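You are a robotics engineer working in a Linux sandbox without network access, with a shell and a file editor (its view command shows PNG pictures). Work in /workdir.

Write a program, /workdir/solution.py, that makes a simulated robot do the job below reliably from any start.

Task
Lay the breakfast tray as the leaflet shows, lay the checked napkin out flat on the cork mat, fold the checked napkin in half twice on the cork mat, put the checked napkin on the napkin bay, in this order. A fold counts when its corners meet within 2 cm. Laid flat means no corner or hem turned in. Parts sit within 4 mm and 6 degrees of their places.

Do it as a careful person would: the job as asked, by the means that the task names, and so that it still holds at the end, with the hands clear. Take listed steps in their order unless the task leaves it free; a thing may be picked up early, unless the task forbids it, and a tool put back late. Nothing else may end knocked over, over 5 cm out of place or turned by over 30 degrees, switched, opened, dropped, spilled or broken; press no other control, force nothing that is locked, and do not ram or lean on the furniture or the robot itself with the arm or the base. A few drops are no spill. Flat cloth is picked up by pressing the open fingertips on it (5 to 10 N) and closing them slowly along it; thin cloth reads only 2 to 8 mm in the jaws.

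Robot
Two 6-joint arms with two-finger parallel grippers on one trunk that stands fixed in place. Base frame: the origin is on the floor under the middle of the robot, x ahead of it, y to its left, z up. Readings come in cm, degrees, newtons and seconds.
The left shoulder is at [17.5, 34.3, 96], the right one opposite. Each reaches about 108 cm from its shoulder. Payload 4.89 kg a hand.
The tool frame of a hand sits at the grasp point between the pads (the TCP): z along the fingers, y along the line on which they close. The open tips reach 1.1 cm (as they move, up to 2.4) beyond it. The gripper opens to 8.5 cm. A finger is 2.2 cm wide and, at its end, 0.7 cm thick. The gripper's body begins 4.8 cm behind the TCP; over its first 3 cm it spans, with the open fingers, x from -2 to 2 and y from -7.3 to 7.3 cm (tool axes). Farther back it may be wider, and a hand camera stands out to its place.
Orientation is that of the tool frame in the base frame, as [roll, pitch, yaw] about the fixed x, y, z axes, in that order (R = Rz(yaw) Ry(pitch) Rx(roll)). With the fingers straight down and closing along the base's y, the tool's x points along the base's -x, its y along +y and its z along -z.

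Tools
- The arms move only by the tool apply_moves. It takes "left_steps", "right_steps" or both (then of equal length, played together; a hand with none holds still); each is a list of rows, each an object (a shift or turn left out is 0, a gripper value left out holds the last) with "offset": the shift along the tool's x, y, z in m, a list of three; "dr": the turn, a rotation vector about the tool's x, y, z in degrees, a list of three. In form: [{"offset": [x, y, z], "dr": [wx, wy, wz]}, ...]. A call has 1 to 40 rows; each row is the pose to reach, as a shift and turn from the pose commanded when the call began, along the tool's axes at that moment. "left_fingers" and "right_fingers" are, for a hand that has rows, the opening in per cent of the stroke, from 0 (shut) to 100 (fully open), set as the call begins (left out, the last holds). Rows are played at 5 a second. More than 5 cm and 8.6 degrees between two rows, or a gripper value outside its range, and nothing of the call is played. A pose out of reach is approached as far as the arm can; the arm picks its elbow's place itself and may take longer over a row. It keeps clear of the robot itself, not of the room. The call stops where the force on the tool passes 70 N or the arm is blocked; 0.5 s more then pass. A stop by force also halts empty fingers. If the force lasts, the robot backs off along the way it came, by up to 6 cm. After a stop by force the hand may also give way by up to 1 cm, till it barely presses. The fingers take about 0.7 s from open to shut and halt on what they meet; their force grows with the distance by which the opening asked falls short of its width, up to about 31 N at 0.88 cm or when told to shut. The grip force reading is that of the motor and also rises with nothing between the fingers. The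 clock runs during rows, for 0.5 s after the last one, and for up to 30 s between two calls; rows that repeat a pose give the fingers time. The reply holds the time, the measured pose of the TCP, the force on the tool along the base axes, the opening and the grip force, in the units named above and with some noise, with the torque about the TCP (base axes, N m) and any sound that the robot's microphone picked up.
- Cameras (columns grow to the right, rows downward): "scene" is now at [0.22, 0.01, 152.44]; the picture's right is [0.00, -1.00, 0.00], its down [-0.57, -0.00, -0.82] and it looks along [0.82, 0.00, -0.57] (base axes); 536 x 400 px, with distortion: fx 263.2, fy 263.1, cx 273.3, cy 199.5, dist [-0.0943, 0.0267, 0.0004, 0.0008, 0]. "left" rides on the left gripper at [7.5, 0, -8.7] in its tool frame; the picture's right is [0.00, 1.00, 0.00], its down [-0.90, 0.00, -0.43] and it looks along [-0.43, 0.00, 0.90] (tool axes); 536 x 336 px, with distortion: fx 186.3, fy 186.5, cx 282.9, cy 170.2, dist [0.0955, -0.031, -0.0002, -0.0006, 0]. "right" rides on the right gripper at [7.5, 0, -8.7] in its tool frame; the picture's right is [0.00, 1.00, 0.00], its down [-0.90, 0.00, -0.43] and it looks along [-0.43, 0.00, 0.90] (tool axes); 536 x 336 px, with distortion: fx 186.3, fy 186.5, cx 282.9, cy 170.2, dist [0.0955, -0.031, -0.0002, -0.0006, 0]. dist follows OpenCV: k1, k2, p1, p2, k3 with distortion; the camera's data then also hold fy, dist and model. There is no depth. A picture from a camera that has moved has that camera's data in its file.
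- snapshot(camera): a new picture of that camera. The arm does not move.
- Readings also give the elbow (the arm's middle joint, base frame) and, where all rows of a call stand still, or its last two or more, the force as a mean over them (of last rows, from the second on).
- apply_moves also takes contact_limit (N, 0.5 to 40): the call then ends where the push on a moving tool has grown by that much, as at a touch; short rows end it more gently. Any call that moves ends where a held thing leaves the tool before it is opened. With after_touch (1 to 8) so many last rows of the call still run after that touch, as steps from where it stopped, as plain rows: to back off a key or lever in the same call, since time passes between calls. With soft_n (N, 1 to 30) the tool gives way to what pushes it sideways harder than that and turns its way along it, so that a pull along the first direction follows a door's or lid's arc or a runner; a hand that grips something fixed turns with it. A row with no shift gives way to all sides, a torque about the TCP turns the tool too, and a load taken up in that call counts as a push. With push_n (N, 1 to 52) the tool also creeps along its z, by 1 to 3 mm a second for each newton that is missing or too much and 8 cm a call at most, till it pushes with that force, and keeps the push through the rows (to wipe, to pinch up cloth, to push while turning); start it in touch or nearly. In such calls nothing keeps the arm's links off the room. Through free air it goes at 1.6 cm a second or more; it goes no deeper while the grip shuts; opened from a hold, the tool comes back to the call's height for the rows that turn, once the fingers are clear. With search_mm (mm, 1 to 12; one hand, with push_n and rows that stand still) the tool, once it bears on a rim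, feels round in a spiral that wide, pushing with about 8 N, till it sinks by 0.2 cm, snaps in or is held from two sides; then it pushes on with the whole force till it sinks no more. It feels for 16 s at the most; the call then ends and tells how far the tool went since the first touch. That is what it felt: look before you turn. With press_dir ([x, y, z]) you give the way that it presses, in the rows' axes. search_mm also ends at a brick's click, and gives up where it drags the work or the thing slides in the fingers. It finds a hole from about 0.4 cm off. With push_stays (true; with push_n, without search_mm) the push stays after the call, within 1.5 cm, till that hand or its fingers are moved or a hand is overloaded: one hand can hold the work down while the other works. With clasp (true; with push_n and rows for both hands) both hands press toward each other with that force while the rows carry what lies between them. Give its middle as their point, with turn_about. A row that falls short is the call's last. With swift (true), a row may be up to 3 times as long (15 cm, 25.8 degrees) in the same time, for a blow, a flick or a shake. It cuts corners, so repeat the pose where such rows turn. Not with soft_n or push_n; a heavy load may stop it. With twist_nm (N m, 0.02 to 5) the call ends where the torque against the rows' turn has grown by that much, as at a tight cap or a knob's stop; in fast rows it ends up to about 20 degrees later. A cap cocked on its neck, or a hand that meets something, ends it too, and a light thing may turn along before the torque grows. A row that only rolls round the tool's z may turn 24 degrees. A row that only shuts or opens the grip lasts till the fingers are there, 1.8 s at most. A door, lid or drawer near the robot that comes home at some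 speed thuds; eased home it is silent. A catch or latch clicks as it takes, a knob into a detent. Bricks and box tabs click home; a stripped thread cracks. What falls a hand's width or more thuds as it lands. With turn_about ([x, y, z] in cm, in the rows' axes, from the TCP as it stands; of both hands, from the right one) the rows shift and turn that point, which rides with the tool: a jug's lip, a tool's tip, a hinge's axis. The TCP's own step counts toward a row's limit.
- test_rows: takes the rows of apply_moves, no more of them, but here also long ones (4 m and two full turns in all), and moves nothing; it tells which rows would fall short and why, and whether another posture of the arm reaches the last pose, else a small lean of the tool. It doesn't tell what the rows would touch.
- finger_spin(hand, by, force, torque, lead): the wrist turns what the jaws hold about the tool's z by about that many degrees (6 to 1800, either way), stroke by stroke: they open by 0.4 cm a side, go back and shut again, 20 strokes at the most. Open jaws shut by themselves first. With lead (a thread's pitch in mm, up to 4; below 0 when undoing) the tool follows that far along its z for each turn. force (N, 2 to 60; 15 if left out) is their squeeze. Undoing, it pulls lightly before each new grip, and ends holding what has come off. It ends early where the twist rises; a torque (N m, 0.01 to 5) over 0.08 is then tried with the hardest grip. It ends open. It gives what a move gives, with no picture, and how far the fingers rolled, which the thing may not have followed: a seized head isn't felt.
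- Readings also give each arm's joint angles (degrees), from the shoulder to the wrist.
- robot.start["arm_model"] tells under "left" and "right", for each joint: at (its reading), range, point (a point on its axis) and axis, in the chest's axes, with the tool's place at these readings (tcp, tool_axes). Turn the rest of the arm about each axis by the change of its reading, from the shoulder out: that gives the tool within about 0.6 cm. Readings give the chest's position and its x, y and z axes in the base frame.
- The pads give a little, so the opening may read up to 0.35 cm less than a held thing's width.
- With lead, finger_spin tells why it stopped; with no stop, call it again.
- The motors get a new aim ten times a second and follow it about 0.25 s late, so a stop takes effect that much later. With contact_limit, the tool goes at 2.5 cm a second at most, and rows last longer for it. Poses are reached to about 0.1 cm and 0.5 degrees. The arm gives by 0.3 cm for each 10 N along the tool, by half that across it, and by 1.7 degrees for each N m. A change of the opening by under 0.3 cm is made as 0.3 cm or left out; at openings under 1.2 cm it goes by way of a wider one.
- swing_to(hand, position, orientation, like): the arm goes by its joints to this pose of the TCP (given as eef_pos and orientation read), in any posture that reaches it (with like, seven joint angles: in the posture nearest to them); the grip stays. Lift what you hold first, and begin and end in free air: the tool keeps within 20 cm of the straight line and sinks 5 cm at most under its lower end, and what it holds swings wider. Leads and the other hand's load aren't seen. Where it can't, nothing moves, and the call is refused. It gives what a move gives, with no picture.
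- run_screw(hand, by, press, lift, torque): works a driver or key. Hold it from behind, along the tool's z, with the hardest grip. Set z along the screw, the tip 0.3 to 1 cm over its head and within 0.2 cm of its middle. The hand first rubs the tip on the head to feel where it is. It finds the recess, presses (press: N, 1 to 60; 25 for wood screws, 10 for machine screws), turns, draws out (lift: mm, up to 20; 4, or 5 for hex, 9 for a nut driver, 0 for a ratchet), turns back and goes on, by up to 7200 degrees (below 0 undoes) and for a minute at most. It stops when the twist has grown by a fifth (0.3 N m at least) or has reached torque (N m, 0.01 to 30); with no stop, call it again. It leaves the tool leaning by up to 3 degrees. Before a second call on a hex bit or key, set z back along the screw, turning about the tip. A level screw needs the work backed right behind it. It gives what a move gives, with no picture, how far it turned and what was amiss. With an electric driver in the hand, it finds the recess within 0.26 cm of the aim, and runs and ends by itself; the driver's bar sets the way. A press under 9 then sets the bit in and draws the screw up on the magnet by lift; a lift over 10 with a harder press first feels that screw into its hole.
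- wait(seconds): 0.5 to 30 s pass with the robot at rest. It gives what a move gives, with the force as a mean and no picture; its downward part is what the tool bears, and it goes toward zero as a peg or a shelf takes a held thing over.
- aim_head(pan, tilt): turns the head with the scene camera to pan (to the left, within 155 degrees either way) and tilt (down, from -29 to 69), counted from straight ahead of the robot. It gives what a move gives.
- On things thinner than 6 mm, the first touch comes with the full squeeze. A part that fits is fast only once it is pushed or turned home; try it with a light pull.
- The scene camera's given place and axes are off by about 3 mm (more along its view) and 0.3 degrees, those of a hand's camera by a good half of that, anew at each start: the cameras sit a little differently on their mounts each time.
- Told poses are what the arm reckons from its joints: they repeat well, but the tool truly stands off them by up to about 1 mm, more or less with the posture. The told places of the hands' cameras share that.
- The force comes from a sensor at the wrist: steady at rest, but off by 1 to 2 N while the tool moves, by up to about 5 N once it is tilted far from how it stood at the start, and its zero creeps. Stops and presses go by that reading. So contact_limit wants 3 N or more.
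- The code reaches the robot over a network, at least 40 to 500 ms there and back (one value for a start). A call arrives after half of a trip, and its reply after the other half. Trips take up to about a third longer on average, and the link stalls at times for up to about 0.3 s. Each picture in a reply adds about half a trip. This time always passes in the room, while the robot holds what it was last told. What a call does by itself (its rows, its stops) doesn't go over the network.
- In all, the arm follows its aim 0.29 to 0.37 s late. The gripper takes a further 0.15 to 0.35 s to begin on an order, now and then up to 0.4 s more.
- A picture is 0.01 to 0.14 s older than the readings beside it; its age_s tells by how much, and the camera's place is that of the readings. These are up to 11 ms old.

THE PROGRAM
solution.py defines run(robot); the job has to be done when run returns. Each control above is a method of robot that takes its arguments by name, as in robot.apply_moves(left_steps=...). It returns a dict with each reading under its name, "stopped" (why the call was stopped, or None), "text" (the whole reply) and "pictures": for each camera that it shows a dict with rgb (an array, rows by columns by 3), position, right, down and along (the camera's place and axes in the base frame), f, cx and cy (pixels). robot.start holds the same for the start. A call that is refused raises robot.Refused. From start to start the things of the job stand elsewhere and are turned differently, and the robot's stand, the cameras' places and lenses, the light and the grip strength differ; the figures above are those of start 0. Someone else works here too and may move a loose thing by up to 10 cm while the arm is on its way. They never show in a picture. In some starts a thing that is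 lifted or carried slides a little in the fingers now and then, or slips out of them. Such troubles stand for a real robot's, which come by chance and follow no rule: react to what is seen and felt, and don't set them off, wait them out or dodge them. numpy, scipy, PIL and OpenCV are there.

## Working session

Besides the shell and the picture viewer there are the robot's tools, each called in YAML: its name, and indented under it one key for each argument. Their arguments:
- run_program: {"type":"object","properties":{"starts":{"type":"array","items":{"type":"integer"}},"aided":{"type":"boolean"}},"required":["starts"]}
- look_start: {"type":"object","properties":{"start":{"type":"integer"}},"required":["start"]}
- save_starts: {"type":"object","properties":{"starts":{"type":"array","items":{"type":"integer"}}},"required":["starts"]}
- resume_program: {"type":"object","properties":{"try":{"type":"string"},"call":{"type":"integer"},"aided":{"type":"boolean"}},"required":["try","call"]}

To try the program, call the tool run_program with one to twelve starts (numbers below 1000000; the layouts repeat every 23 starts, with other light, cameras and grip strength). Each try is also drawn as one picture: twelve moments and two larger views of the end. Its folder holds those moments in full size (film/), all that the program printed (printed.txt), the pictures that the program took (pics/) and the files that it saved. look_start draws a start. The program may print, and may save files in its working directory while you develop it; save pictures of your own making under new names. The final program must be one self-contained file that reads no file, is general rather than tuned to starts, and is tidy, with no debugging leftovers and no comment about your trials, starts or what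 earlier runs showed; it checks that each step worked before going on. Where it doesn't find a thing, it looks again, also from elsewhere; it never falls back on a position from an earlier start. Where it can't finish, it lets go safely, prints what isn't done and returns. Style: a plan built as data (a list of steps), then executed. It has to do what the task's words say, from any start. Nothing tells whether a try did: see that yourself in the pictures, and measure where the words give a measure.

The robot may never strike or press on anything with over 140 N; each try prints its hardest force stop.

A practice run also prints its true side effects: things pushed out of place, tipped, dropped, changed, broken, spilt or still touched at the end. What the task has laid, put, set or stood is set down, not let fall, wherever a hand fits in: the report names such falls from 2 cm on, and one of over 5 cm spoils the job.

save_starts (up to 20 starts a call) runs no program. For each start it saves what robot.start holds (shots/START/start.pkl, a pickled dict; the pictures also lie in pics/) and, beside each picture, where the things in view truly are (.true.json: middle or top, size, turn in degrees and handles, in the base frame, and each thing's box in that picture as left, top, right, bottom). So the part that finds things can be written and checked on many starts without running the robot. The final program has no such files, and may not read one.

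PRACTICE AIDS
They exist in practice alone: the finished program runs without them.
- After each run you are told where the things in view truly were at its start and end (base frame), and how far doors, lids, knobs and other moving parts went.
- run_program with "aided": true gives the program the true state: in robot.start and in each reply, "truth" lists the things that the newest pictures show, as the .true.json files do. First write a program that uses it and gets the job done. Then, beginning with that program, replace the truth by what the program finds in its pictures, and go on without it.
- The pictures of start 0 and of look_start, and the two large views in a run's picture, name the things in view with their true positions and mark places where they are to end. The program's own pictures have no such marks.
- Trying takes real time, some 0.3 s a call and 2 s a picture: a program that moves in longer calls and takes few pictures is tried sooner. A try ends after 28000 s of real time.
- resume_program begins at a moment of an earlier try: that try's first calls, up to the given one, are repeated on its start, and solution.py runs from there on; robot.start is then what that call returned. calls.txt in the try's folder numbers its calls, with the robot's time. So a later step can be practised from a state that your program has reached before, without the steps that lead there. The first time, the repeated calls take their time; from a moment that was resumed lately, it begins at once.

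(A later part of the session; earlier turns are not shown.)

```bash
cd /workdir/dev; wc -l base.py vis.py see.py table.py tray.py cloth.py fold.py plan.py; cat tray.py
```

```text
  299 base.py
  199 vis.py
  217 see.py
   43 table.py
  313 tray.py
  417 cloth.py
  235 fold.py
   63 plan.py
 1786 total


# ---------------------------------------------------------------- laying the tray

HOVER_Z, JAW_ROOM, SURE = 86.5, 1.8, 0.42
NUDGES = [(-0.2, 0), (0.2, 0), (-0.05, 0.2), (-0.05, -0.2), (0, 0)]


def hovering(q):
    return np.r_[q[:2], HOVER_Z, q[3:]]


def holding(part, stance, spin, tilt):
    """The left hand's pose round a part: spun about the part's axis, and tilted from it."""
    height, width, depth = part.grip
    r = tilts(stance) @ axes(pose(np.zeros(3), spin, tilt * unit(spin)))
    place = placed(stance, height * UP[None])[0] + (depth - tip_reach(width)) * r[:, 2]
    return posed(place, r, radial("left", place))


class TrayWork:
    """The left hand's work with the crockery."""

    def __init__(self, body, table):
        self.body, self.table = body, table
        self.load = None    # the part in the fingers, its points in the tool's frame, the pose where it was taken
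        self.disturbed = False

    def travel(self, q):
        """Goes to a pose that is above all the crockery."""
        self.body.raise_to(["left"], HOVER_Z)
        self.body.move({"left": q}, {"left": STROKE}, rest=2)

    def view(self, target, distance, yaw):
        """A picture of the target from the heading yaw, or from nearer to the arm's side if it does not reach round."""
        yaws = np.linspace(yaw, radial("left", target), 8)
        poses = [view_pose("left", np.r_[target[:2], WELL_TOP], distance, y) for y in yaws]
        self.travel(next((q for q in poses if reaches("left", q) and q[2] > HOVER_Z - 2), poses[-1]))
        return self.body.snap("left")

    def look_round(self):
        """Finds the tray and the mat roughly with the head's camera."""
        body = self.body
        body.park()
        for pan, tilt in ((0, 42), (20, 35), (-20, 35), (0, 55)):
            body.call("aim_head", pan=pan, tilt=tilt)
            pic = body.snap("scene")
            tray, mat = (find_board(pic, size, [85, 5], np.array([25, 55]), 0.5, yaws)
                         for size, yaws in ((TRAY_SIZE, range(-24, 25, 4)), (MAT_SIZE, [0])))
            if tray is not None and mat is not None:
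                return tray, mat
        raise Trouble("the breakfast tray and the cork mat are not to be seen")

    def find_boards(self):
        """Finds the tray and the mat with the hand's camera; what is laid goes along if the tray has moved."""
        table = self.table
        for afresh in (table.tray is None, True):
            tray, mat = self.look_round() if afresh else (table.tray, table.mat)
            pic = self.view(tray[:2] - [4, 5], 45, 0)
            tray = find_board(pic, TRAY_SIZE, tray, 8, 0.25, tray[2] + np.arange(-8, 8.1, 1))
            mat = find_board(pic, MAT_SIZE, mat, 4, 0.25) if table.mat is None else table.mat
            if tray is not None and mat is not None:
                break
        else:
            raise Trouble("the hand's camera does not find the tray and the mat")
        log("boards", tray, mat)
        if table.tray is None or length((tray - table.tray) * [1, 1, 0.3]) > 0.7:
            table.mat = mat[:2]
            table.move_tray(tray)

    def sight_well(self, pic, name):
        """A point on a well's axis, and its weight: the middle of its rim or of the part in it; None if not seen."""
        table = self.table
        for part, place in table.laid.items():
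            if place == name:
                score, stance = find_part(pic, part, table.seat(name), 1.6)
                return (stance[:3] + part.middle if score > SURE else None), 0.4
        return find_well(pic, table.on_tray(WELLS[name]), WELLS[name][2]), 1.0

    def measure_wells(self):
        """Sights the wells from several sides; solves for the tray's place and for how the camera sits on the hand."""
        body, table = self.body, self.table
        middle, sightings = table.on_tray(np.mean(list(WELLS.values()), 0)), []
        for distance, turn in ((30, 0), (21, -50), (21, 50), (21, 0)):
            pic = self.view(middle, distance, radial("left", middle) + turn)
            r = axes(body.at("left"))
            for name, well in WELLS.items():
                seen, weight = self.sight_well(pic, name)
                if seen is not None:
                    ray = seen - pic.pos
                    onto = np.eye(3) - np.outer(ray, UP) / ray[2]
                    sightings.append((well, seen, onto @ np.hstack([r, np.cross(r.T, ray).T]),
                                      weight * 20 / length(ray)))
        if len(sightings) < 3:
            table.tray = None
            raise Trouble("the tray's wells are not to be seen")
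        loose = np.repeat([0.17, np.radians(0.2)], 3) * (0.2 if body.mount_error["left"].any() else 1)

        def misfit(x):
            off = [((seen + effect @ x[:6])[:2] - table.on_tray(well, table.tray + x[6:])) * weight
                   for well, seen, effect, weight in sightings]
            return np.r_[np.ravel(off) / 0.05, x[:6] / loose, x[6:] / [0.5, 0.5, 1.0]]

        fit = optimize.least_squares(misfit, np.zeros(9), loss="soft_l1")
        body.mount_error["left"] += fit.x[:6]
        table.move_tray(table.tray + fit.x[6:])
        log("mount", body.mount_error["left"][:3], np.degrees(body.mount_error["left"][3:]), len(sightings), "rms", np.std(fit.fun[:-9]) * 0.05, "tray", table.tray)

    def find_tray(self):
        self.find_boards()
        self.measure_wells()
        self.take_stock([part for part in PARTS if part not in self.table.stances])

    def take_stock(self, parts):
        """Looks for parts on and beside the tray, from other sides too if one of them is not seen."""
        table = self.table
        area, best = table.tray[:2] + [-3, 14], {part: (0.3, None) for part in parts}
        for shift, distance, yaw in (([-1, 9], 38, 0), ([11, 9], 26, -30), ([-7, 9], 26, 30),
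                                     ([3, -8], 34, 0), ([-8, 16], 36, -20)):
            missing = [part for part in parts if best[part][0] < SURE + 0.06]
            if not missing:
                break
            pic = self.view(area + shift, distance, yaw)
            for part, toppled in product(missing, (False, True)):
                if best[part][0] < SURE + 0.06:
                    found = [find_part(pic, part, stance, (22, 30))
                             for stance in likely_stances(part, area, toppled)[toppled:]]
                    best[part] = max(found + [best[part]], key=lambda f: f[0])
        for part, (_, stance) in best.items():
            log("  stock", part.name, _, stance)
            table.stances.pop(part, None)
            if stance is not None:
                table.stances[part] = stance

    def examine(self, part, seat):
        """Looks at a part from three sides, for it may stand on anything or lie on its side."""
        stances = self.table.stances
        spot = placed(stances.pop(part), part.middle[None])[0]
        pics = [self.view(spot, 21 + part.middle[2], radial("left", spot) + turn) for turn in (0, -65, 65)]
        score, stance = find_stance(pics, part, spot, seat)
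        if score > 0.3:
            stances[part] = stance

    def grips(self, part, seat, base):
        """Poses to take the part and to set it down upright, as clear of the other things as may be."""
        table, gap = self.table, part.grip[1] + JAW_ROOM

        def best(stance, tilt):
            options = [(-np.inf, None)]
            for spin in range(0, 360, 10):
                q = holding(part, stance, radial("left", stance) + spin, tilt)
                if reaches("left", q) and reaches("left", hovering(q)):
                    points = hand_points(q, gap)
                    room = min(1.5, table.clearance(points, (part, base)), 5 * (points[:, 2].min() - TRAY_FLOOR),
                               table.tray[0] + TRAY_SIZE[0] / 2 + 2 - points[:, 0].max())
                    level = abs(axes(q)[2, 1])
                    strain = abs(q[3] - radial("left", q)) / 150 + (length(q[4:]) / 30) ** 2 / 2
                    options.append((room - strain - 6 * level, q))
            return max(options, key=lambda o: o[0])

        most = 40 if is_upright(table.stances[part]) else 64
        pairs = [(best(table.stances[part], tilt), best(seat, tilt), tilt)
                 for tilt in range(-most * (most > 40), most + 1, 4)]
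        take, put, _ = max(pairs, key=lambda p: p[0][0] + p[1][0] - abs(p[2]) / 50)
        if take[1] is None or put[1] is None:
            raise Trouble(f"the {part.name} is out of reach")
        log("  grips", take[1], take[0], put[1], put[0])
        return take[1], put[1]

    def approach(self, part, seat, base):
        """Brings the hand over the part, and follows the part if it has been moved; returns the poses of grips."""
        table = self.table
        for again in range(5):
            if part not in table.stances:
                self.take_stock([part])
            if part in table.stances and (again or self.disturbed or not is_upright(table.stances[part])):
                self.examine(part, seat)
            if part in table.stances:
                take, put = self.grips(part, seat, base)
                self.travel(hovering(take))
                pic, expected = self.body.snap("left"), table.stances.pop(part)
                for thing, stance in table.stances.items():
                    score, seen = (0, stance) if thing in table.laid else find_part(pic, thing, stance, 11)
                    if score > SURE and length(seen - stance) > 1:
                        table.stances[thing] = seen
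                score, seen = find_part(pic, part, expected, 11)
                log("  hover", part.name, score, seen)
                if score > 0.3:
                    table.stances[part] = seen
                    if length(seen - expected) < 0.8:
                        return moved(take, (seen - expected)[:3]), put
        raise Trouble(f"the {part.name} is not to be found")

    def holds(self, part, within=0.7):
        return abs(self.body.gap("left") - part.grip[1]) < min(within, 0.75 * part.squeeze)

    def descend(self, take, steps_aside):
        """Lowers the open hand; tells whether it got there. A finger that lands on a rim steps aside from it."""
        body, across = self.body, axes(take)[:, 1]
        for _ in range(1 + steps_aside):
            unloaded = np.array(body.last["left_moment"])
            if not body.go({"left": take}, step=0.5, rest=1, contact_limit=5):
                return True
            side = np.sign(np.cross(UP, body.last["left_moment"] - unloaded) @ across)
            rep(f"blocked {side} {unloaded} {body.last['left_moment']} {across.round(2)} {take.round(1)}", ["left"])
            take, above = moved(take, -0.6 * side * across), body.at("left")[2] + 1.2
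            body.move({"left": [moved(body.at("left"), 1.2 * UP), np.r_[take[:2], above, take[3:]]]}, rest=2)
        return False

    def pick(self, part, take):
        """Takes the part; returns how far it sits off the planned place in the fingers, in the tool's frame."""
        body, stance = self.body, self.table.stances[part]
        body.move({"left": moved(hovering(take), -2 * UP)}, {"left": part.grip[1] + JAW_ROOM}, rest=3)
        if not self.descend(take, 0 if is_upright(stance) else 3):
            raise Trouble(f"the fingers met something on the way to the {part.name}")
        score, seen = find_part(body.snap("left"), part, stance, 2)
        log("  between", score, seen - stance)
        if score < 0.22 or length((seen - stance)[:3] @ axes(take) * [1, 0.4, 1]) > 0.8:
            raise Trouble(f"the {part.name} is not between the fingers")
        body.stay(["left"], max(0.0, part.grip[1] - part.squeeze), rows=5)
        rep("gripped", ["left"])
        if not self.holds(part):
            raise Trouble(f"the {part.name} is not in the grip")
        q, stance = body.at("left"), stance + 0.3 * (seen - stance)
        self.load = part, (placed(stance, part.cloud) - q[:3]) @ axes(q), q
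        return ((stance - self.table.stances.pop(part))[:3] - (q - take)[:3]) @ axes(q) * [1, 0, 1]

    def carry(self, put):
        """Brings the load over a pose; it goes round the other parts, and no higher than it takes to clear the rims."""
        body, table = self.body, self.table
        (part, cloud, _), share = self.load, np.linspace(0, 1, 21)[:, None]
        straight = body.at("left") + share * (put - body.at("left"))
        shapes = np.array([np.vstack([q[:3] + cloud[::3] @ axes(q).T, hand_points(q, part.grip[1])]) for q in straight])
        aside, options = np.r_[unit(heading(put - straight[0]) + 90), 0], []
        for bow, wave in product(range(-10, 11, 2), (-3, 0, 3)):
            bend = (bow * np.sin(np.pi * share) + wave * np.sin(2 * np.pi * share)) * aside
            points = shapes + bend[:, None]
            below = np.where(points[..., 0] < table.tray[0] + TRAY_SIZE[0] / 2 + 1.5, TRAY_RIM, HOVER_Z)
            for middle, radius, top in table.things():
                below = np.maximum(below, top * (length(points[..., :2] - middle) < radius + 0.7))
            lift = ndimage.maximum_filter1d((below + 1.1 - points[..., 2]).max(1), 3)
            way = straight + np.pad(bend + lift[:, None] * UP, ((0, 0), (0, 3)))
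            options.append((length(np.diff(way[:, :3], axis=0)).sum() + 5 * lift.mean(), way))
        way = next((way for _, way in sorted(options, key=lambda o: o[0])
                    if all(reaches("left", q) for q in way[5:-5])), None)
        if way is None:
            raise Trouble(f"there is no way for the {part.name}")
        log("  way", way[::4, :3].ravel())
        body.move({"left": np.vstack([way[:1], way])}, step=2.6, rest=1)
        rep("carried", ["left"])
        if not self.holds(part):
            raise Trouble(f"the {part.name} has slipped in the fingers")

    def lower(self, put):
        """Lowers the load till it touches; returns how high over the expected pose that is."""
        body = self.body
        touched = body.go({"left": moved(put, -1.2 * UP)}, step=0.2, contact_limit=3.5)
        body.stay(["left"], rows=2)
        rep(f"touched {body.at('left')[2] - put[2]:.2f}", ["left"])
        return body.at("left")[2] - put[2] if touched else -1.2

    def set_down(self, put, in_well=False):
        """Sets the load down and lets go; tells whether it touched at the expected height.

        If it touches early at a well, it may stand on the rim; then the hand tries a little to each side."""
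        body, (part, *_) = self.body, self.load
        high = first = self.lower(put)
        for nudge in NUDGES if in_well and first > 0.35 else ():
            body.move({"left": [moved(body.at("left"), (first - high + 0.7) * UP),
                                moved(put, [*nudge, first + 0.7])]}, rest=2)
            high = self.lower(moved(put, nudge))
            if high < first - 0.3:
                break
        body.stay(["left"], part.grip[1] + JAW_ROOM, rows=5)
        self.load = None
        return abs(high) < 0.22

    def sits(self, part, seat, pic=None):
        """Whether the part is in its seat; it is looked at from all sides unless the picture leaves no doubt."""
        stances = self.table.stances
        score, stances[part] = find_part(pic, part, seat, 3) if pic else (0, seat)
        log("  sits", part.name, score, stances[part] - seat, self.body.T.get(part.name, {}).get("centre"), self.body.T.get(part.name, {}).get("tilt"))
        if score < SURE or length(stances[part] - seat) > 0.25:
            stances[part] = seat
            self.examine(part, seat)
        if part not in stances:
            return False
        off = placed(stances[part], part.middle[None])[0] - part.middle - seat[:3]
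        return length(off[:2]) < 0.8 and abs(off[2]) < (0.8 if part is EGG else 0.4) and is_upright(stances[part])

    def lay(self, part, place):
        body, table = self.body, self.table
        if self.disturbed:
            self.find_tray()
        seat = table.seat(place)
        take, put = self.approach(part, seat, place)
        put = moved(put, -axes(put) @ self.pick(part, take))
        self.carry(put)
        home = self.set_down(put, place in WELLS)
        self.travel(np.r_[put[:2], max(HOVER_Z, seat[2] + 2 * part.middle[2] + 4), put[3:]])
        if not self.sits(part, seat, body.snap("left") if home else None):
            raise Trouble(f"the {part.name} does not sit in its place")
        table.laid[part] = place
        self.disturbed = length((table.stances[part] - seat)[:2]) > 0.3

    def set_free(self):
        """After a mishap: puts a part that is still held back where it was taken, and opens the fingers."""
        body = self.body
        if self.load and self.holds(self.load[0], 0.3) and "left the tool" not in (body.last["stopped"] or ""):
            self.carry(self.load[2])
            self.set_down(self.load[2])
        self.load, self.disturbed = None, True
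        body.stay(["left"], min(STROKE, body.gap("left") + JAW_ROOM), rows=5)
```

```bash
cd /workdir/dev; cat base.py; cat table.py; cat plan.py
```

```text
"""Lays the breakfast tray, spreads the checked napkin on the cork mat, folds it twice and puts it in the napkin bay.

Lengths are in cm, angles in degrees, places in the base frame. The job itself is the list PLAN at the end.
"""
from dataclasses import dataclass
from functools import cached_property
from itertools import product

import numpy as np
import cv2
from scipy import ndimage, optimize
from scipy.spatial.transform import Rotation as Rot

HANDS = ("left", "right")
SIDE = {"left": 1.0, "right": -1.0}
UP = np.array([0.0, 0.0, 1.0])
ARM_BASE, ARM_OFFSET, WRIST_LINK, HAND_LINK, ARM_REACH = np.array([6.0, 42.0, 96.0]), 13.4, 10.0, 24.2, 80.3
UPPER_ARM, FOREARM = 42.5, 39.2
STROKE, CAMERA = 8.5, np.array([7.5, 0.0, -8.7])
FINGERS_DOWN = np.diag([-1.0, 1.0, -1.0])
PATIENCE = 1800.0       # seconds after which nothing is tried anew


class Trouble(Exception):
    """A step did not work."""


class Undone(Trouble):
    """What an earlier step should have left is not there."""


# ---------------------------------------------------------------- geometry

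def unit(deg):
    return np.stack([np.cos(np.radians(deg)), np.sin(np.radians(deg))], -1)


def heading(v):
    return float(np.degrees(np.arctan2(v[1], v[0])))


def wrap(angle, about=0.0, period=360.0):
    return (angle - about + period / 2) % period - period / 2 + about


def length(v):
    return np.linalg.norm(v, axis=-1)


def ramp(v, lo, hi):
    return np.clip((v - lo) / (hi - lo), 0, 1)


def circle(radius, z=0.0, count=48):
    return np.c_[radius * unit(np.arange(count) * 360 / count), np.full(count, z)]


def grid(half, step):
    """Level offsets that fill a rectangle."""
    x, y = (np.arange(-h, h + 1e-6, step) for h in np.broadcast_to(half, 2))
    return np.stack(np.meshgrid(x, y, [0.0], indexing="ij"), -1)[:, :, 0]


def pose(place, yaw=0.0, lean=(0.0, 0.0)):
    """A pose is [x, y, z, yaw, lean x, lean y]: fingers down, turned by yaw, then tipped toward lean."""
    return np.r_[place, yaw, lean].astype(float)


def axes(q):
    turn = Rot.from_rotvec([q[5], -q[4], 0], degrees=True) * Rot.from_euler("z", q[3], degrees=True)
    return turn.as_matrix() @ FINGERS_DOWN


def posed(place, r, near_yaw):
    """The pose whose tool has the axes r."""
    lean = np.degrees(np.arccos(np.clip(-r[2, 2], -1, 1))) * unit(heading(r[:, 2]))
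    turn = axes(pose(np.zeros(3), 0, lean)).T @ r
    return pose(place, wrap(-heading(turn[:, 0]), near_yaw), lean)


def moved(q, by):
    return q + np.r_[by, np.zeros(6 - len(by))]


def radial(hand, p):
    """Heading from an arm's base to a point."""
    return heading([p[0] - ARM_BASE[0], p[1] - SIDE[hand] * ARM_BASE[1]])


def reaches(hand, q, limit=ARM_REACH):
    z = axes(q)[:, 2]
    wrist = q[:3] - HAND_LINK * z - ARM_BASE * [1, SIDE[hand], 1]
    pan = heading(wrist) + SIDE[hand] * np.degrees(np.arcsin(min(1.0, ARM_OFFSET / length(wrist[:2]))))
    across = np.r_[unit(pan + 90), 0]
    link = np.cross(z, across)
    wrist = wrist - WRIST_LINK * link / length(link)
    wrist, link = (np.array([v[:2] @ unit(pan), v[2]]) for v in (wrist, link))
    stretch = length(wrist)
    bend = np.degrees(np.arccos(min(1.0, (FOREARM ** 2 + stretch ** 2 - UPPER_ARM ** 2) / (2 * FOREARM * stretch))))
    return stretch < limit and abs(q[3] - pan) < 165 and bend - heading(wrist) + heading(link) < 180


def leaning(hand, place, yaw, level_tips, most=70):
    """The most upright pose that the arm reaches there, or None; level_tips keeps both tips at one height."""
    way = radial(hand, place)
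    if level_tips:
        way = wrap(yaw, way, 180)
    poses = (pose(place, yaw, tilt * unit(way)) for tilt in np.arange(0, most + 1, 2.0))
    return next((q for q in poses if reaches(hand, q)), None)


def tip_reach(gap):
    """How far the fingertips stand out beyond the TCP."""
    return 2.4 - 1.3 * (gap / STROKE) ** 2.5


def hand_points(q, gap):
    """Points on the faces of the fingers, the gripper's body and its camera that can meet something below."""
    g, tip = gap / 2, tip_reach(gap)
    finger = [(1.1, g, tip), (1.1, g + 0.8, tip), (1.1, g + 1.4, tip - 1.8), (1.3, g + 1.7, tip - 3.2),
              (1.9, g + 2.8, tip - 4.2), (2.0, 4.8 + 0.6 * g, -4.8), (3.6, 2.0, -5.2)]
    points = [(sx * x, sy * y, z) for x, y, z in finger for sx in (-1, 0, 1) for sy in (-1, 1)]
    points += [(x, y, z) for x, z in ((5.5, -7.3), (8.0, -7.3), (10.0, -8.5), (10.0, -12.0)) for y in (-2.6, 0, 2.6)]
    return q[:3] + np.array(points) @ axes(q).T


# ---------------------------------------------------------------- cameras

class Picture:
    def __init__(self, data, hands=()):
        self.rgb = np.ascontiguousarray(data["rgb"], np.uint8)
        self.pos = np.array(data["position"], float)
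        u, _, vt = np.linalg.svd(np.array([data["right"], data["down"], data["along"]], float))
        self.R = u @ vt
        self.K = np.array([[data["f"], 0, data["cx"]], [0, data.get("fy", data["f"]), data["cy"]], [0, 0, 1.0]])
        self.dist = np.array(data.get("dist", np.zeros(5)), float)
        self.free = np.zeros(self.rgb.shape[:2], np.uint8)
        self.free[2:-2, 2:-2] = 1
        for q, gap in hands:
            self.blank_hand(q[:3], axes(q), gap)

    def project(self, points):
        c = (np.asarray(points, float) - self.pos) @ self.R.T
        x, y = (c[..., k] / np.maximum(c[..., 2], 1e-3) for k in (0, 1))
        r2 = x * x + y * y
        k1, k2, p1, p2, k3 = self.dist
        gain = 1 + r2 * (k1 + r2 * (k2 + r2 * k3))
        u = x * gain + 2 * p1 * x * y + p2 * (r2 + 2 * x * x)
        v = y * gain + p1 * (r2 + 2 * y * y) + 2 * p2 * x * y
        pixels = np.stack([u * self.K[0, 0] + self.K[0, 2], v * self.K[1, 1] + self.K[1, 2]], -1)
        pixels[r2 > 3.0] = -1e3
        return pixels

    def sample(self, layer, pixels, nearest=False):
        """A layer's values at pixels of any shape; 0 outside the picture."""
        flat = pixels.reshape(-1, 2).astype(np.float32)
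        flat = np.pad(flat, ((0, -len(flat) % 1000), (0, 0))).reshape(-1, 1000, 2)
        values = cv2.remap(layer, flat, None, cv2.INTER_NEAREST if nearest else cv2.INTER_LINEAR)
        return values.reshape(-1, *layer.shape[2:])[:pixels[..., 0].size].reshape(*pixels.shape[:-1], *layer.shape[2:])

    def shows(self, pixels):
        return self.sample(self.free, pixels, True) > 0

    @cached_property
    def log(self):
        return cv2.GaussianBlur(np.log(self.rgb.astype(np.float32) + 8), (0, 0), 0.6)

    @cached_property
    def tint(self):
        """Redness, yellowness and brightness, each counted from those of the green table top."""
        tint = np.dstack([self.log[..., 0] - self.log[..., 1], self.log[..., 1] - self.log[..., 2], self.log.mean(-1)])
        table = (tint[..., 0] < -0.03) & (tint[..., 1] > 0.06) & (tint[..., 2] > 3.9) & (self.free > 0)
        return tint - (np.median(tint[table], 0) if table.sum() > 300 else np.float32([-0.15, 0.22, 4.7]))

    def blank_hand(self, p, r, gap):
        """Marks the pixels that a gripper covers."""
        def block(*levels):
            return np.array([[s * x, y, z] for x, y0, y1, z in levels for s in (-1, 1) for y in (y0, y1)])
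        g, tip = gap / 2, tip_reach(gap) + 0.2
        finger = [block((1.3, g - 0.2, g + 1.0, tip), (1.4, g - 0.2, g + 2.0, tip - 4.0)),
                  block((2.1, g + 0.2, g + 3.2, tip - 3.6), (2.1, 0.6, 5.0 + 0.6 * g, -6.5), (2.1, 0.6, 5.5, -9.0))]
        blocks = finger + [f * [1, -1, 1] for f in finger] + [block((3.6, -4.5, 4.5, -5.2), (4.0, -4.5, 4.5, -9.0))]
        if length(self.pos - p - r @ CAMERA) > 1.5:
            blocks.append(block((7.5, -5, 5, -7.0), (7.5, -5, 5, -30.0)) + [2.5, 0, 0])
        mix = np.linspace(0, 1, 7)[:, None, None, None]
        for b in blocks:
            pixels = self.project(p + (b[:, None] * mix + b[None] * (1 - mix)).reshape(-1, 3) @ r.T)
            pixels = pixels[pixels[:, 0] > -999]
            if len(pixels) > 2:
                cv2.fillConvexPoly(self.free, cv2.convexHull(pixels.astype(np.int32)), 0)


# ---------------------------------------------------------------- motion

class Body:
    """The robot, moved by poses in the base frame."""

    def __init__(self, robot):
        self.robot, self.last = robot, dict(robot.start)
        self.yaw = {hand: 0.0 for hand in HANDS}
        self.mount_error = {hand: np.zeros(6) for hand in HANDS}

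    def call(self, control, **args):
        try:
            self.last.update(getattr(self.robot, control)(**args))
        except self.robot.Refused as refusal:
            raise Trouble(f"{control} was refused: {refusal}") from None

    def at(self, hand):
        r = Rot.from_euler("xyz", self.last[hand + "_orientation"], degrees=True).as_matrix()
        q = posed(self.last[hand + "_eef_pos"], r, self.yaw[hand])
        self.yaw[hand] = q[3]
        return q

    def gap(self, hand):
        return self.last[hand + "_finger_gap"]

    def has_time(self):
        return self.last["t"] < PATIENCE

    def snap(self, camera):
        self.call("snapshot", camera=camera)
        pic = Picture(self.last["pictures"][camera], [(self.at(h), self.gap(h)) for h in HANDS])
        if camera in HANDS:
            shift, turn = self.mount_error[camera].reshape(2, 3) @ axes(self.at(camera)).T
            pic.pos, pic.R = pic.pos + shift, Rot.from_rotvec(turn).apply(pic.R)
        return pic

    def play(self, rows, gaps=None, **options):
        """Plays up to 40 poses for each hand in rows."""
        for hand, poses in rows.items():
            q0 = self.at(hand)
            r0 = axes(q0)
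            options[hand + "_steps"] = [
                {"offset": (r0.T @ (q[:3] - q0[:3]) / 100).tolist(),
                 "dr": Rot.from_matrix(r0.T @ axes(q)).as_rotvec(degrees=True).tolist()} for q in poses]
            if gaps and hand in gaps:
                options[hand + "_fingers"] = float(np.clip(100 * gaps[hand] / STROKE, 0, 100))
            self.yaw[hand] = (q0[3] + poses[-1][3]) / 2
        self.call("apply_moves", **options)
        return self.last["stopped"]

    def go(self, ways, gaps=None, step=4.5, rest=0, **options):
        """Moves hands together through their lists of poses; returns why the move was stopped, or None."""
        ways = {h: np.atleast_2d(w) for h, w in ways.items()}
        rows = {h: [self.at(h)] for h in ways}
        for leg in range(max(len(w) for w in ways.values())):
            ends = {h: (rows[h][-1], w[min(leg, len(w) - 1)]) for h, w in ways.items()}
            n = int(np.ceil(max(max(length(b[:3] - a[:3]) / step, length(b[3:] - a[3:]) / 7.5, 1e-3)
                                for a, b in ends.values())))
            for h, (a, b) in ends.items():
                rows[h] += [a + (b - a) * k / n for k in range(1, n + 1)]
        rows = {h: r[1:] + r[-1:] * rest for h, r in rows.items()}
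        for first in range(0, len(next(iter(rows.values()))), 38):
            part = {h: r[first:first + 38] for h, r in rows.items()}
            if self.play(part, gaps if first == 0 else None, **options):
                return self.last["stopped"]
            if "push_n" not in options and any(length(self.at(h)[:3] - r[-1][:3]) > 0.9 for h, r in part.items()):
                return "the arm fell short"
        return None

    def move(self, ways, gaps=None, **options):
        """Like go, for moves that nothing should stop."""
        stop = self.go(ways, gaps, **options)
        if stop:
            raise Trouble(stop)

    def stay(self, hands, gap=None, rows=2, **options):
        gaps = None if gap is None else {h: gap for h in hands}
        return self.play({h: [self.at(h)] * rows for h in hands}, gaps, **options)

    def raise_to(self, hands, z):
        low = {h: moved(self.at(h), (z - self.at(h)[2]) * UP) for h in hands if self.at(h)[2] < z - 0.5}
        return self.go({h: within_reach(h, q) for h, q in low.items()}) if low else None

    def park(self):
        """Takes both hands up and away from the table."""
        self.raise_to(HANDS, 92)
        self.move({h: pose([42, 62 * SIDE[h], 104]) for h in HANDS})


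def within_reach(hand, q):
    """The pose, leaned more or less if the arm needs that."""
    way = unit(radial(hand, q))
    for extra in sorted(range(-30, 60, 2), key=abs):
        if reaches(hand, q + np.r_[0, 0, 0, 0, extra * way]):
            return q + np.r_[0, 0, 0, 0, extra * way]
    raise Trouble(f"the {hand} arm does not reach {q[:3].round()}")


def view_pose(hand, target, distance, yaw=None, least=-10):
    """A pose from which the hand's camera sees the target clear of the fingers, from as steeply as it can."""
    yaw = 0.7 * radial(hand, target) if yaw is None else yaw
    for tilt in np.arange(least, 50, 2.0):
        q = pose(target, yaw, tilt * unit(yaw))
        q[:3] -= distance * axes(pose(target, yaw, (tilt + 9.5) * unit(yaw)))[:, 2] + axes(q) @ CAMERA
        if reaches(hand, q):
            break
    return q


class Table:
    """What is known of the table: where its edge, the mat, the tray, the napkin and the parts are, and what is laid."""

    def __init__(self):
        self.edge = self.mat = self.tray = self.napkin = None
        self.stances, self.laid = {}, {}

    def on_tray(self, offset, tray=None):
        x, y, yaw = self.tray if tray is None else tray
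        return [x, y] + offset[0] * unit(yaw) + offset[1] * unit(yaw + 90)

    def seat(self, place):
        """The stance of a part that sits in a well or in another part."""
        if place in WELLS:
            return standing(self.on_tray(WELLS[place]), TRAY_FLOOR)
        return standing(self.stances[place], TRAY_FLOOR + place.seat)

    def move_tray(self, tray):
        """Notes the tray's place; what is laid goes along."""
        self.tray = tray
        for part, place in self.laid.items():
            if length(self.stances[part] - self.seat(place)) > 0.25:
                self.stances[part] = self.seat(place)

    def things(self, but=()):
        """The parts as upright cylinders: (middle, radius, top)."""
        clouds = [placed(stance, part.cloud) for part, stance in self.stances.items() if part not in but]
        return [(c.mean(0)[:2], length((c - c.mean(0))[:, :2]).max(), c[:, 2].max()) for c in clouds]

    def clearance(self, points, but=()):
        """The least distance from the points to the parts."""
        return min([np.maximum(length(points[:, :2] - middle) - radius, points[:, 2] - top).min()
                    for middle, radius, top in self.things(but)], default=np.inf)

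    def room(self, q, gap=0.0):
        """How far a hand stays from the breakfast tray and the crockery, and its body from the table."""
        points = hand_points(q, gap)
        beside = (np.abs(points[:, :2] - self.tray[:2]) - np.array(TRAY_SIZE) / 2).max(1)
        body = points[length(points - q[:3]) > 5]
        return min(np.maximum(beside, points[:, 2] - TRAY_RIM).min(), body[:, 2].min() - TABLE_Z,
                   self.clearance(points))


# ---------------------------------------------------------------- the plan

@dataclass(eq=False)
class Step:
    what: str
    worker: type
    action: callable
    args: tuple = ()
    tries: int = 3              # in a row
    back_to: "Step" = None      # where to go on if the step's work is undone, or its tries are used up


LEAFLET = [(SALT, "far right"), (GLASS, "far left"), (POT, "near right"), (CUP, "near left"), (LID, POT), (EGG, CUP)]
SPREAD = Step("lay the napkin out flat", Spreading, Spreading.spread, tries=2)
PLAN = [
    Step("find the tray, the mat and the parts", TrayWork, TrayWork.find_tray),
    *(Step(f"lay the {part.name} on the tray", TrayWork, TrayWork.lay, (part, place), tries=6)
      for part, place in LEAFLET),
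    Step("feel for the table's edge", Folding, Folding.feel_edge),
    SPREAD,
    Step("fold the napkin in half", Folding, Folding.fold_once, back_to=SPREAD),
    Step("turn the folded napkin", Folding, Folding.turn_strip, back_to=SPREAD),
    Step("fold the napkin in half again", Folding, Folding.fold_again, back_to=SPREAD),
    Step("look where the tray stands", TrayWork, TrayWork.find_boards),
    Step("put the napkin on the napkin bay", Folding, Folding.carry_to_bay, back_to=SPREAD),
    Step("check the napkin in the bay", Folding, Folding.check_bay, back_to=SPREAD),
]
FRESH_STARTS = 3


def attempt(what, action, *args):
    """Runs an action; returns what went wrong, or None."""
    try:
        action(*args)
    except Exception as mishap:
        print(f"{what}: {mishap}")
        log("TROUBLE", what, str(mishap) if isinstance(mishap, Trouble) else traceback.format_exc())
        return mishap


def run(robot):
    body, table = Body(robot), Table()
    workers = {kind: kind(body, table) for kind in (TrayWork, Spreading, Folding)}
    dev_setup(body, table, workers)
    index = failures = restarts = 0
    index = dev_first(index)
    while index < len(PLAN):
        step = PLAN[index]
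        mishap = attempt(step.what, step.action, workers[step.worker], *step.args)
        if mishap is None:
            rep(f"DONE {step.what}", [])
            index, failures = index + 1, 0
            continue
        attempt("let go", workers[step.worker].set_free)
        failures += 1
        if isinstance(mishap, Undone) or failures == step.tries:
            if step.back_to is None or restarts == FRESH_STARTS:
                break
            index, failures, restarts = PLAN.index(step.back_to), 0, restarts + 1
    attempt("clear the hands", body.park)
    print("Not done: " + "; ".join(step.what for step in PLAN[index:]) if index < len(PLAN) else "The job is done.")
```

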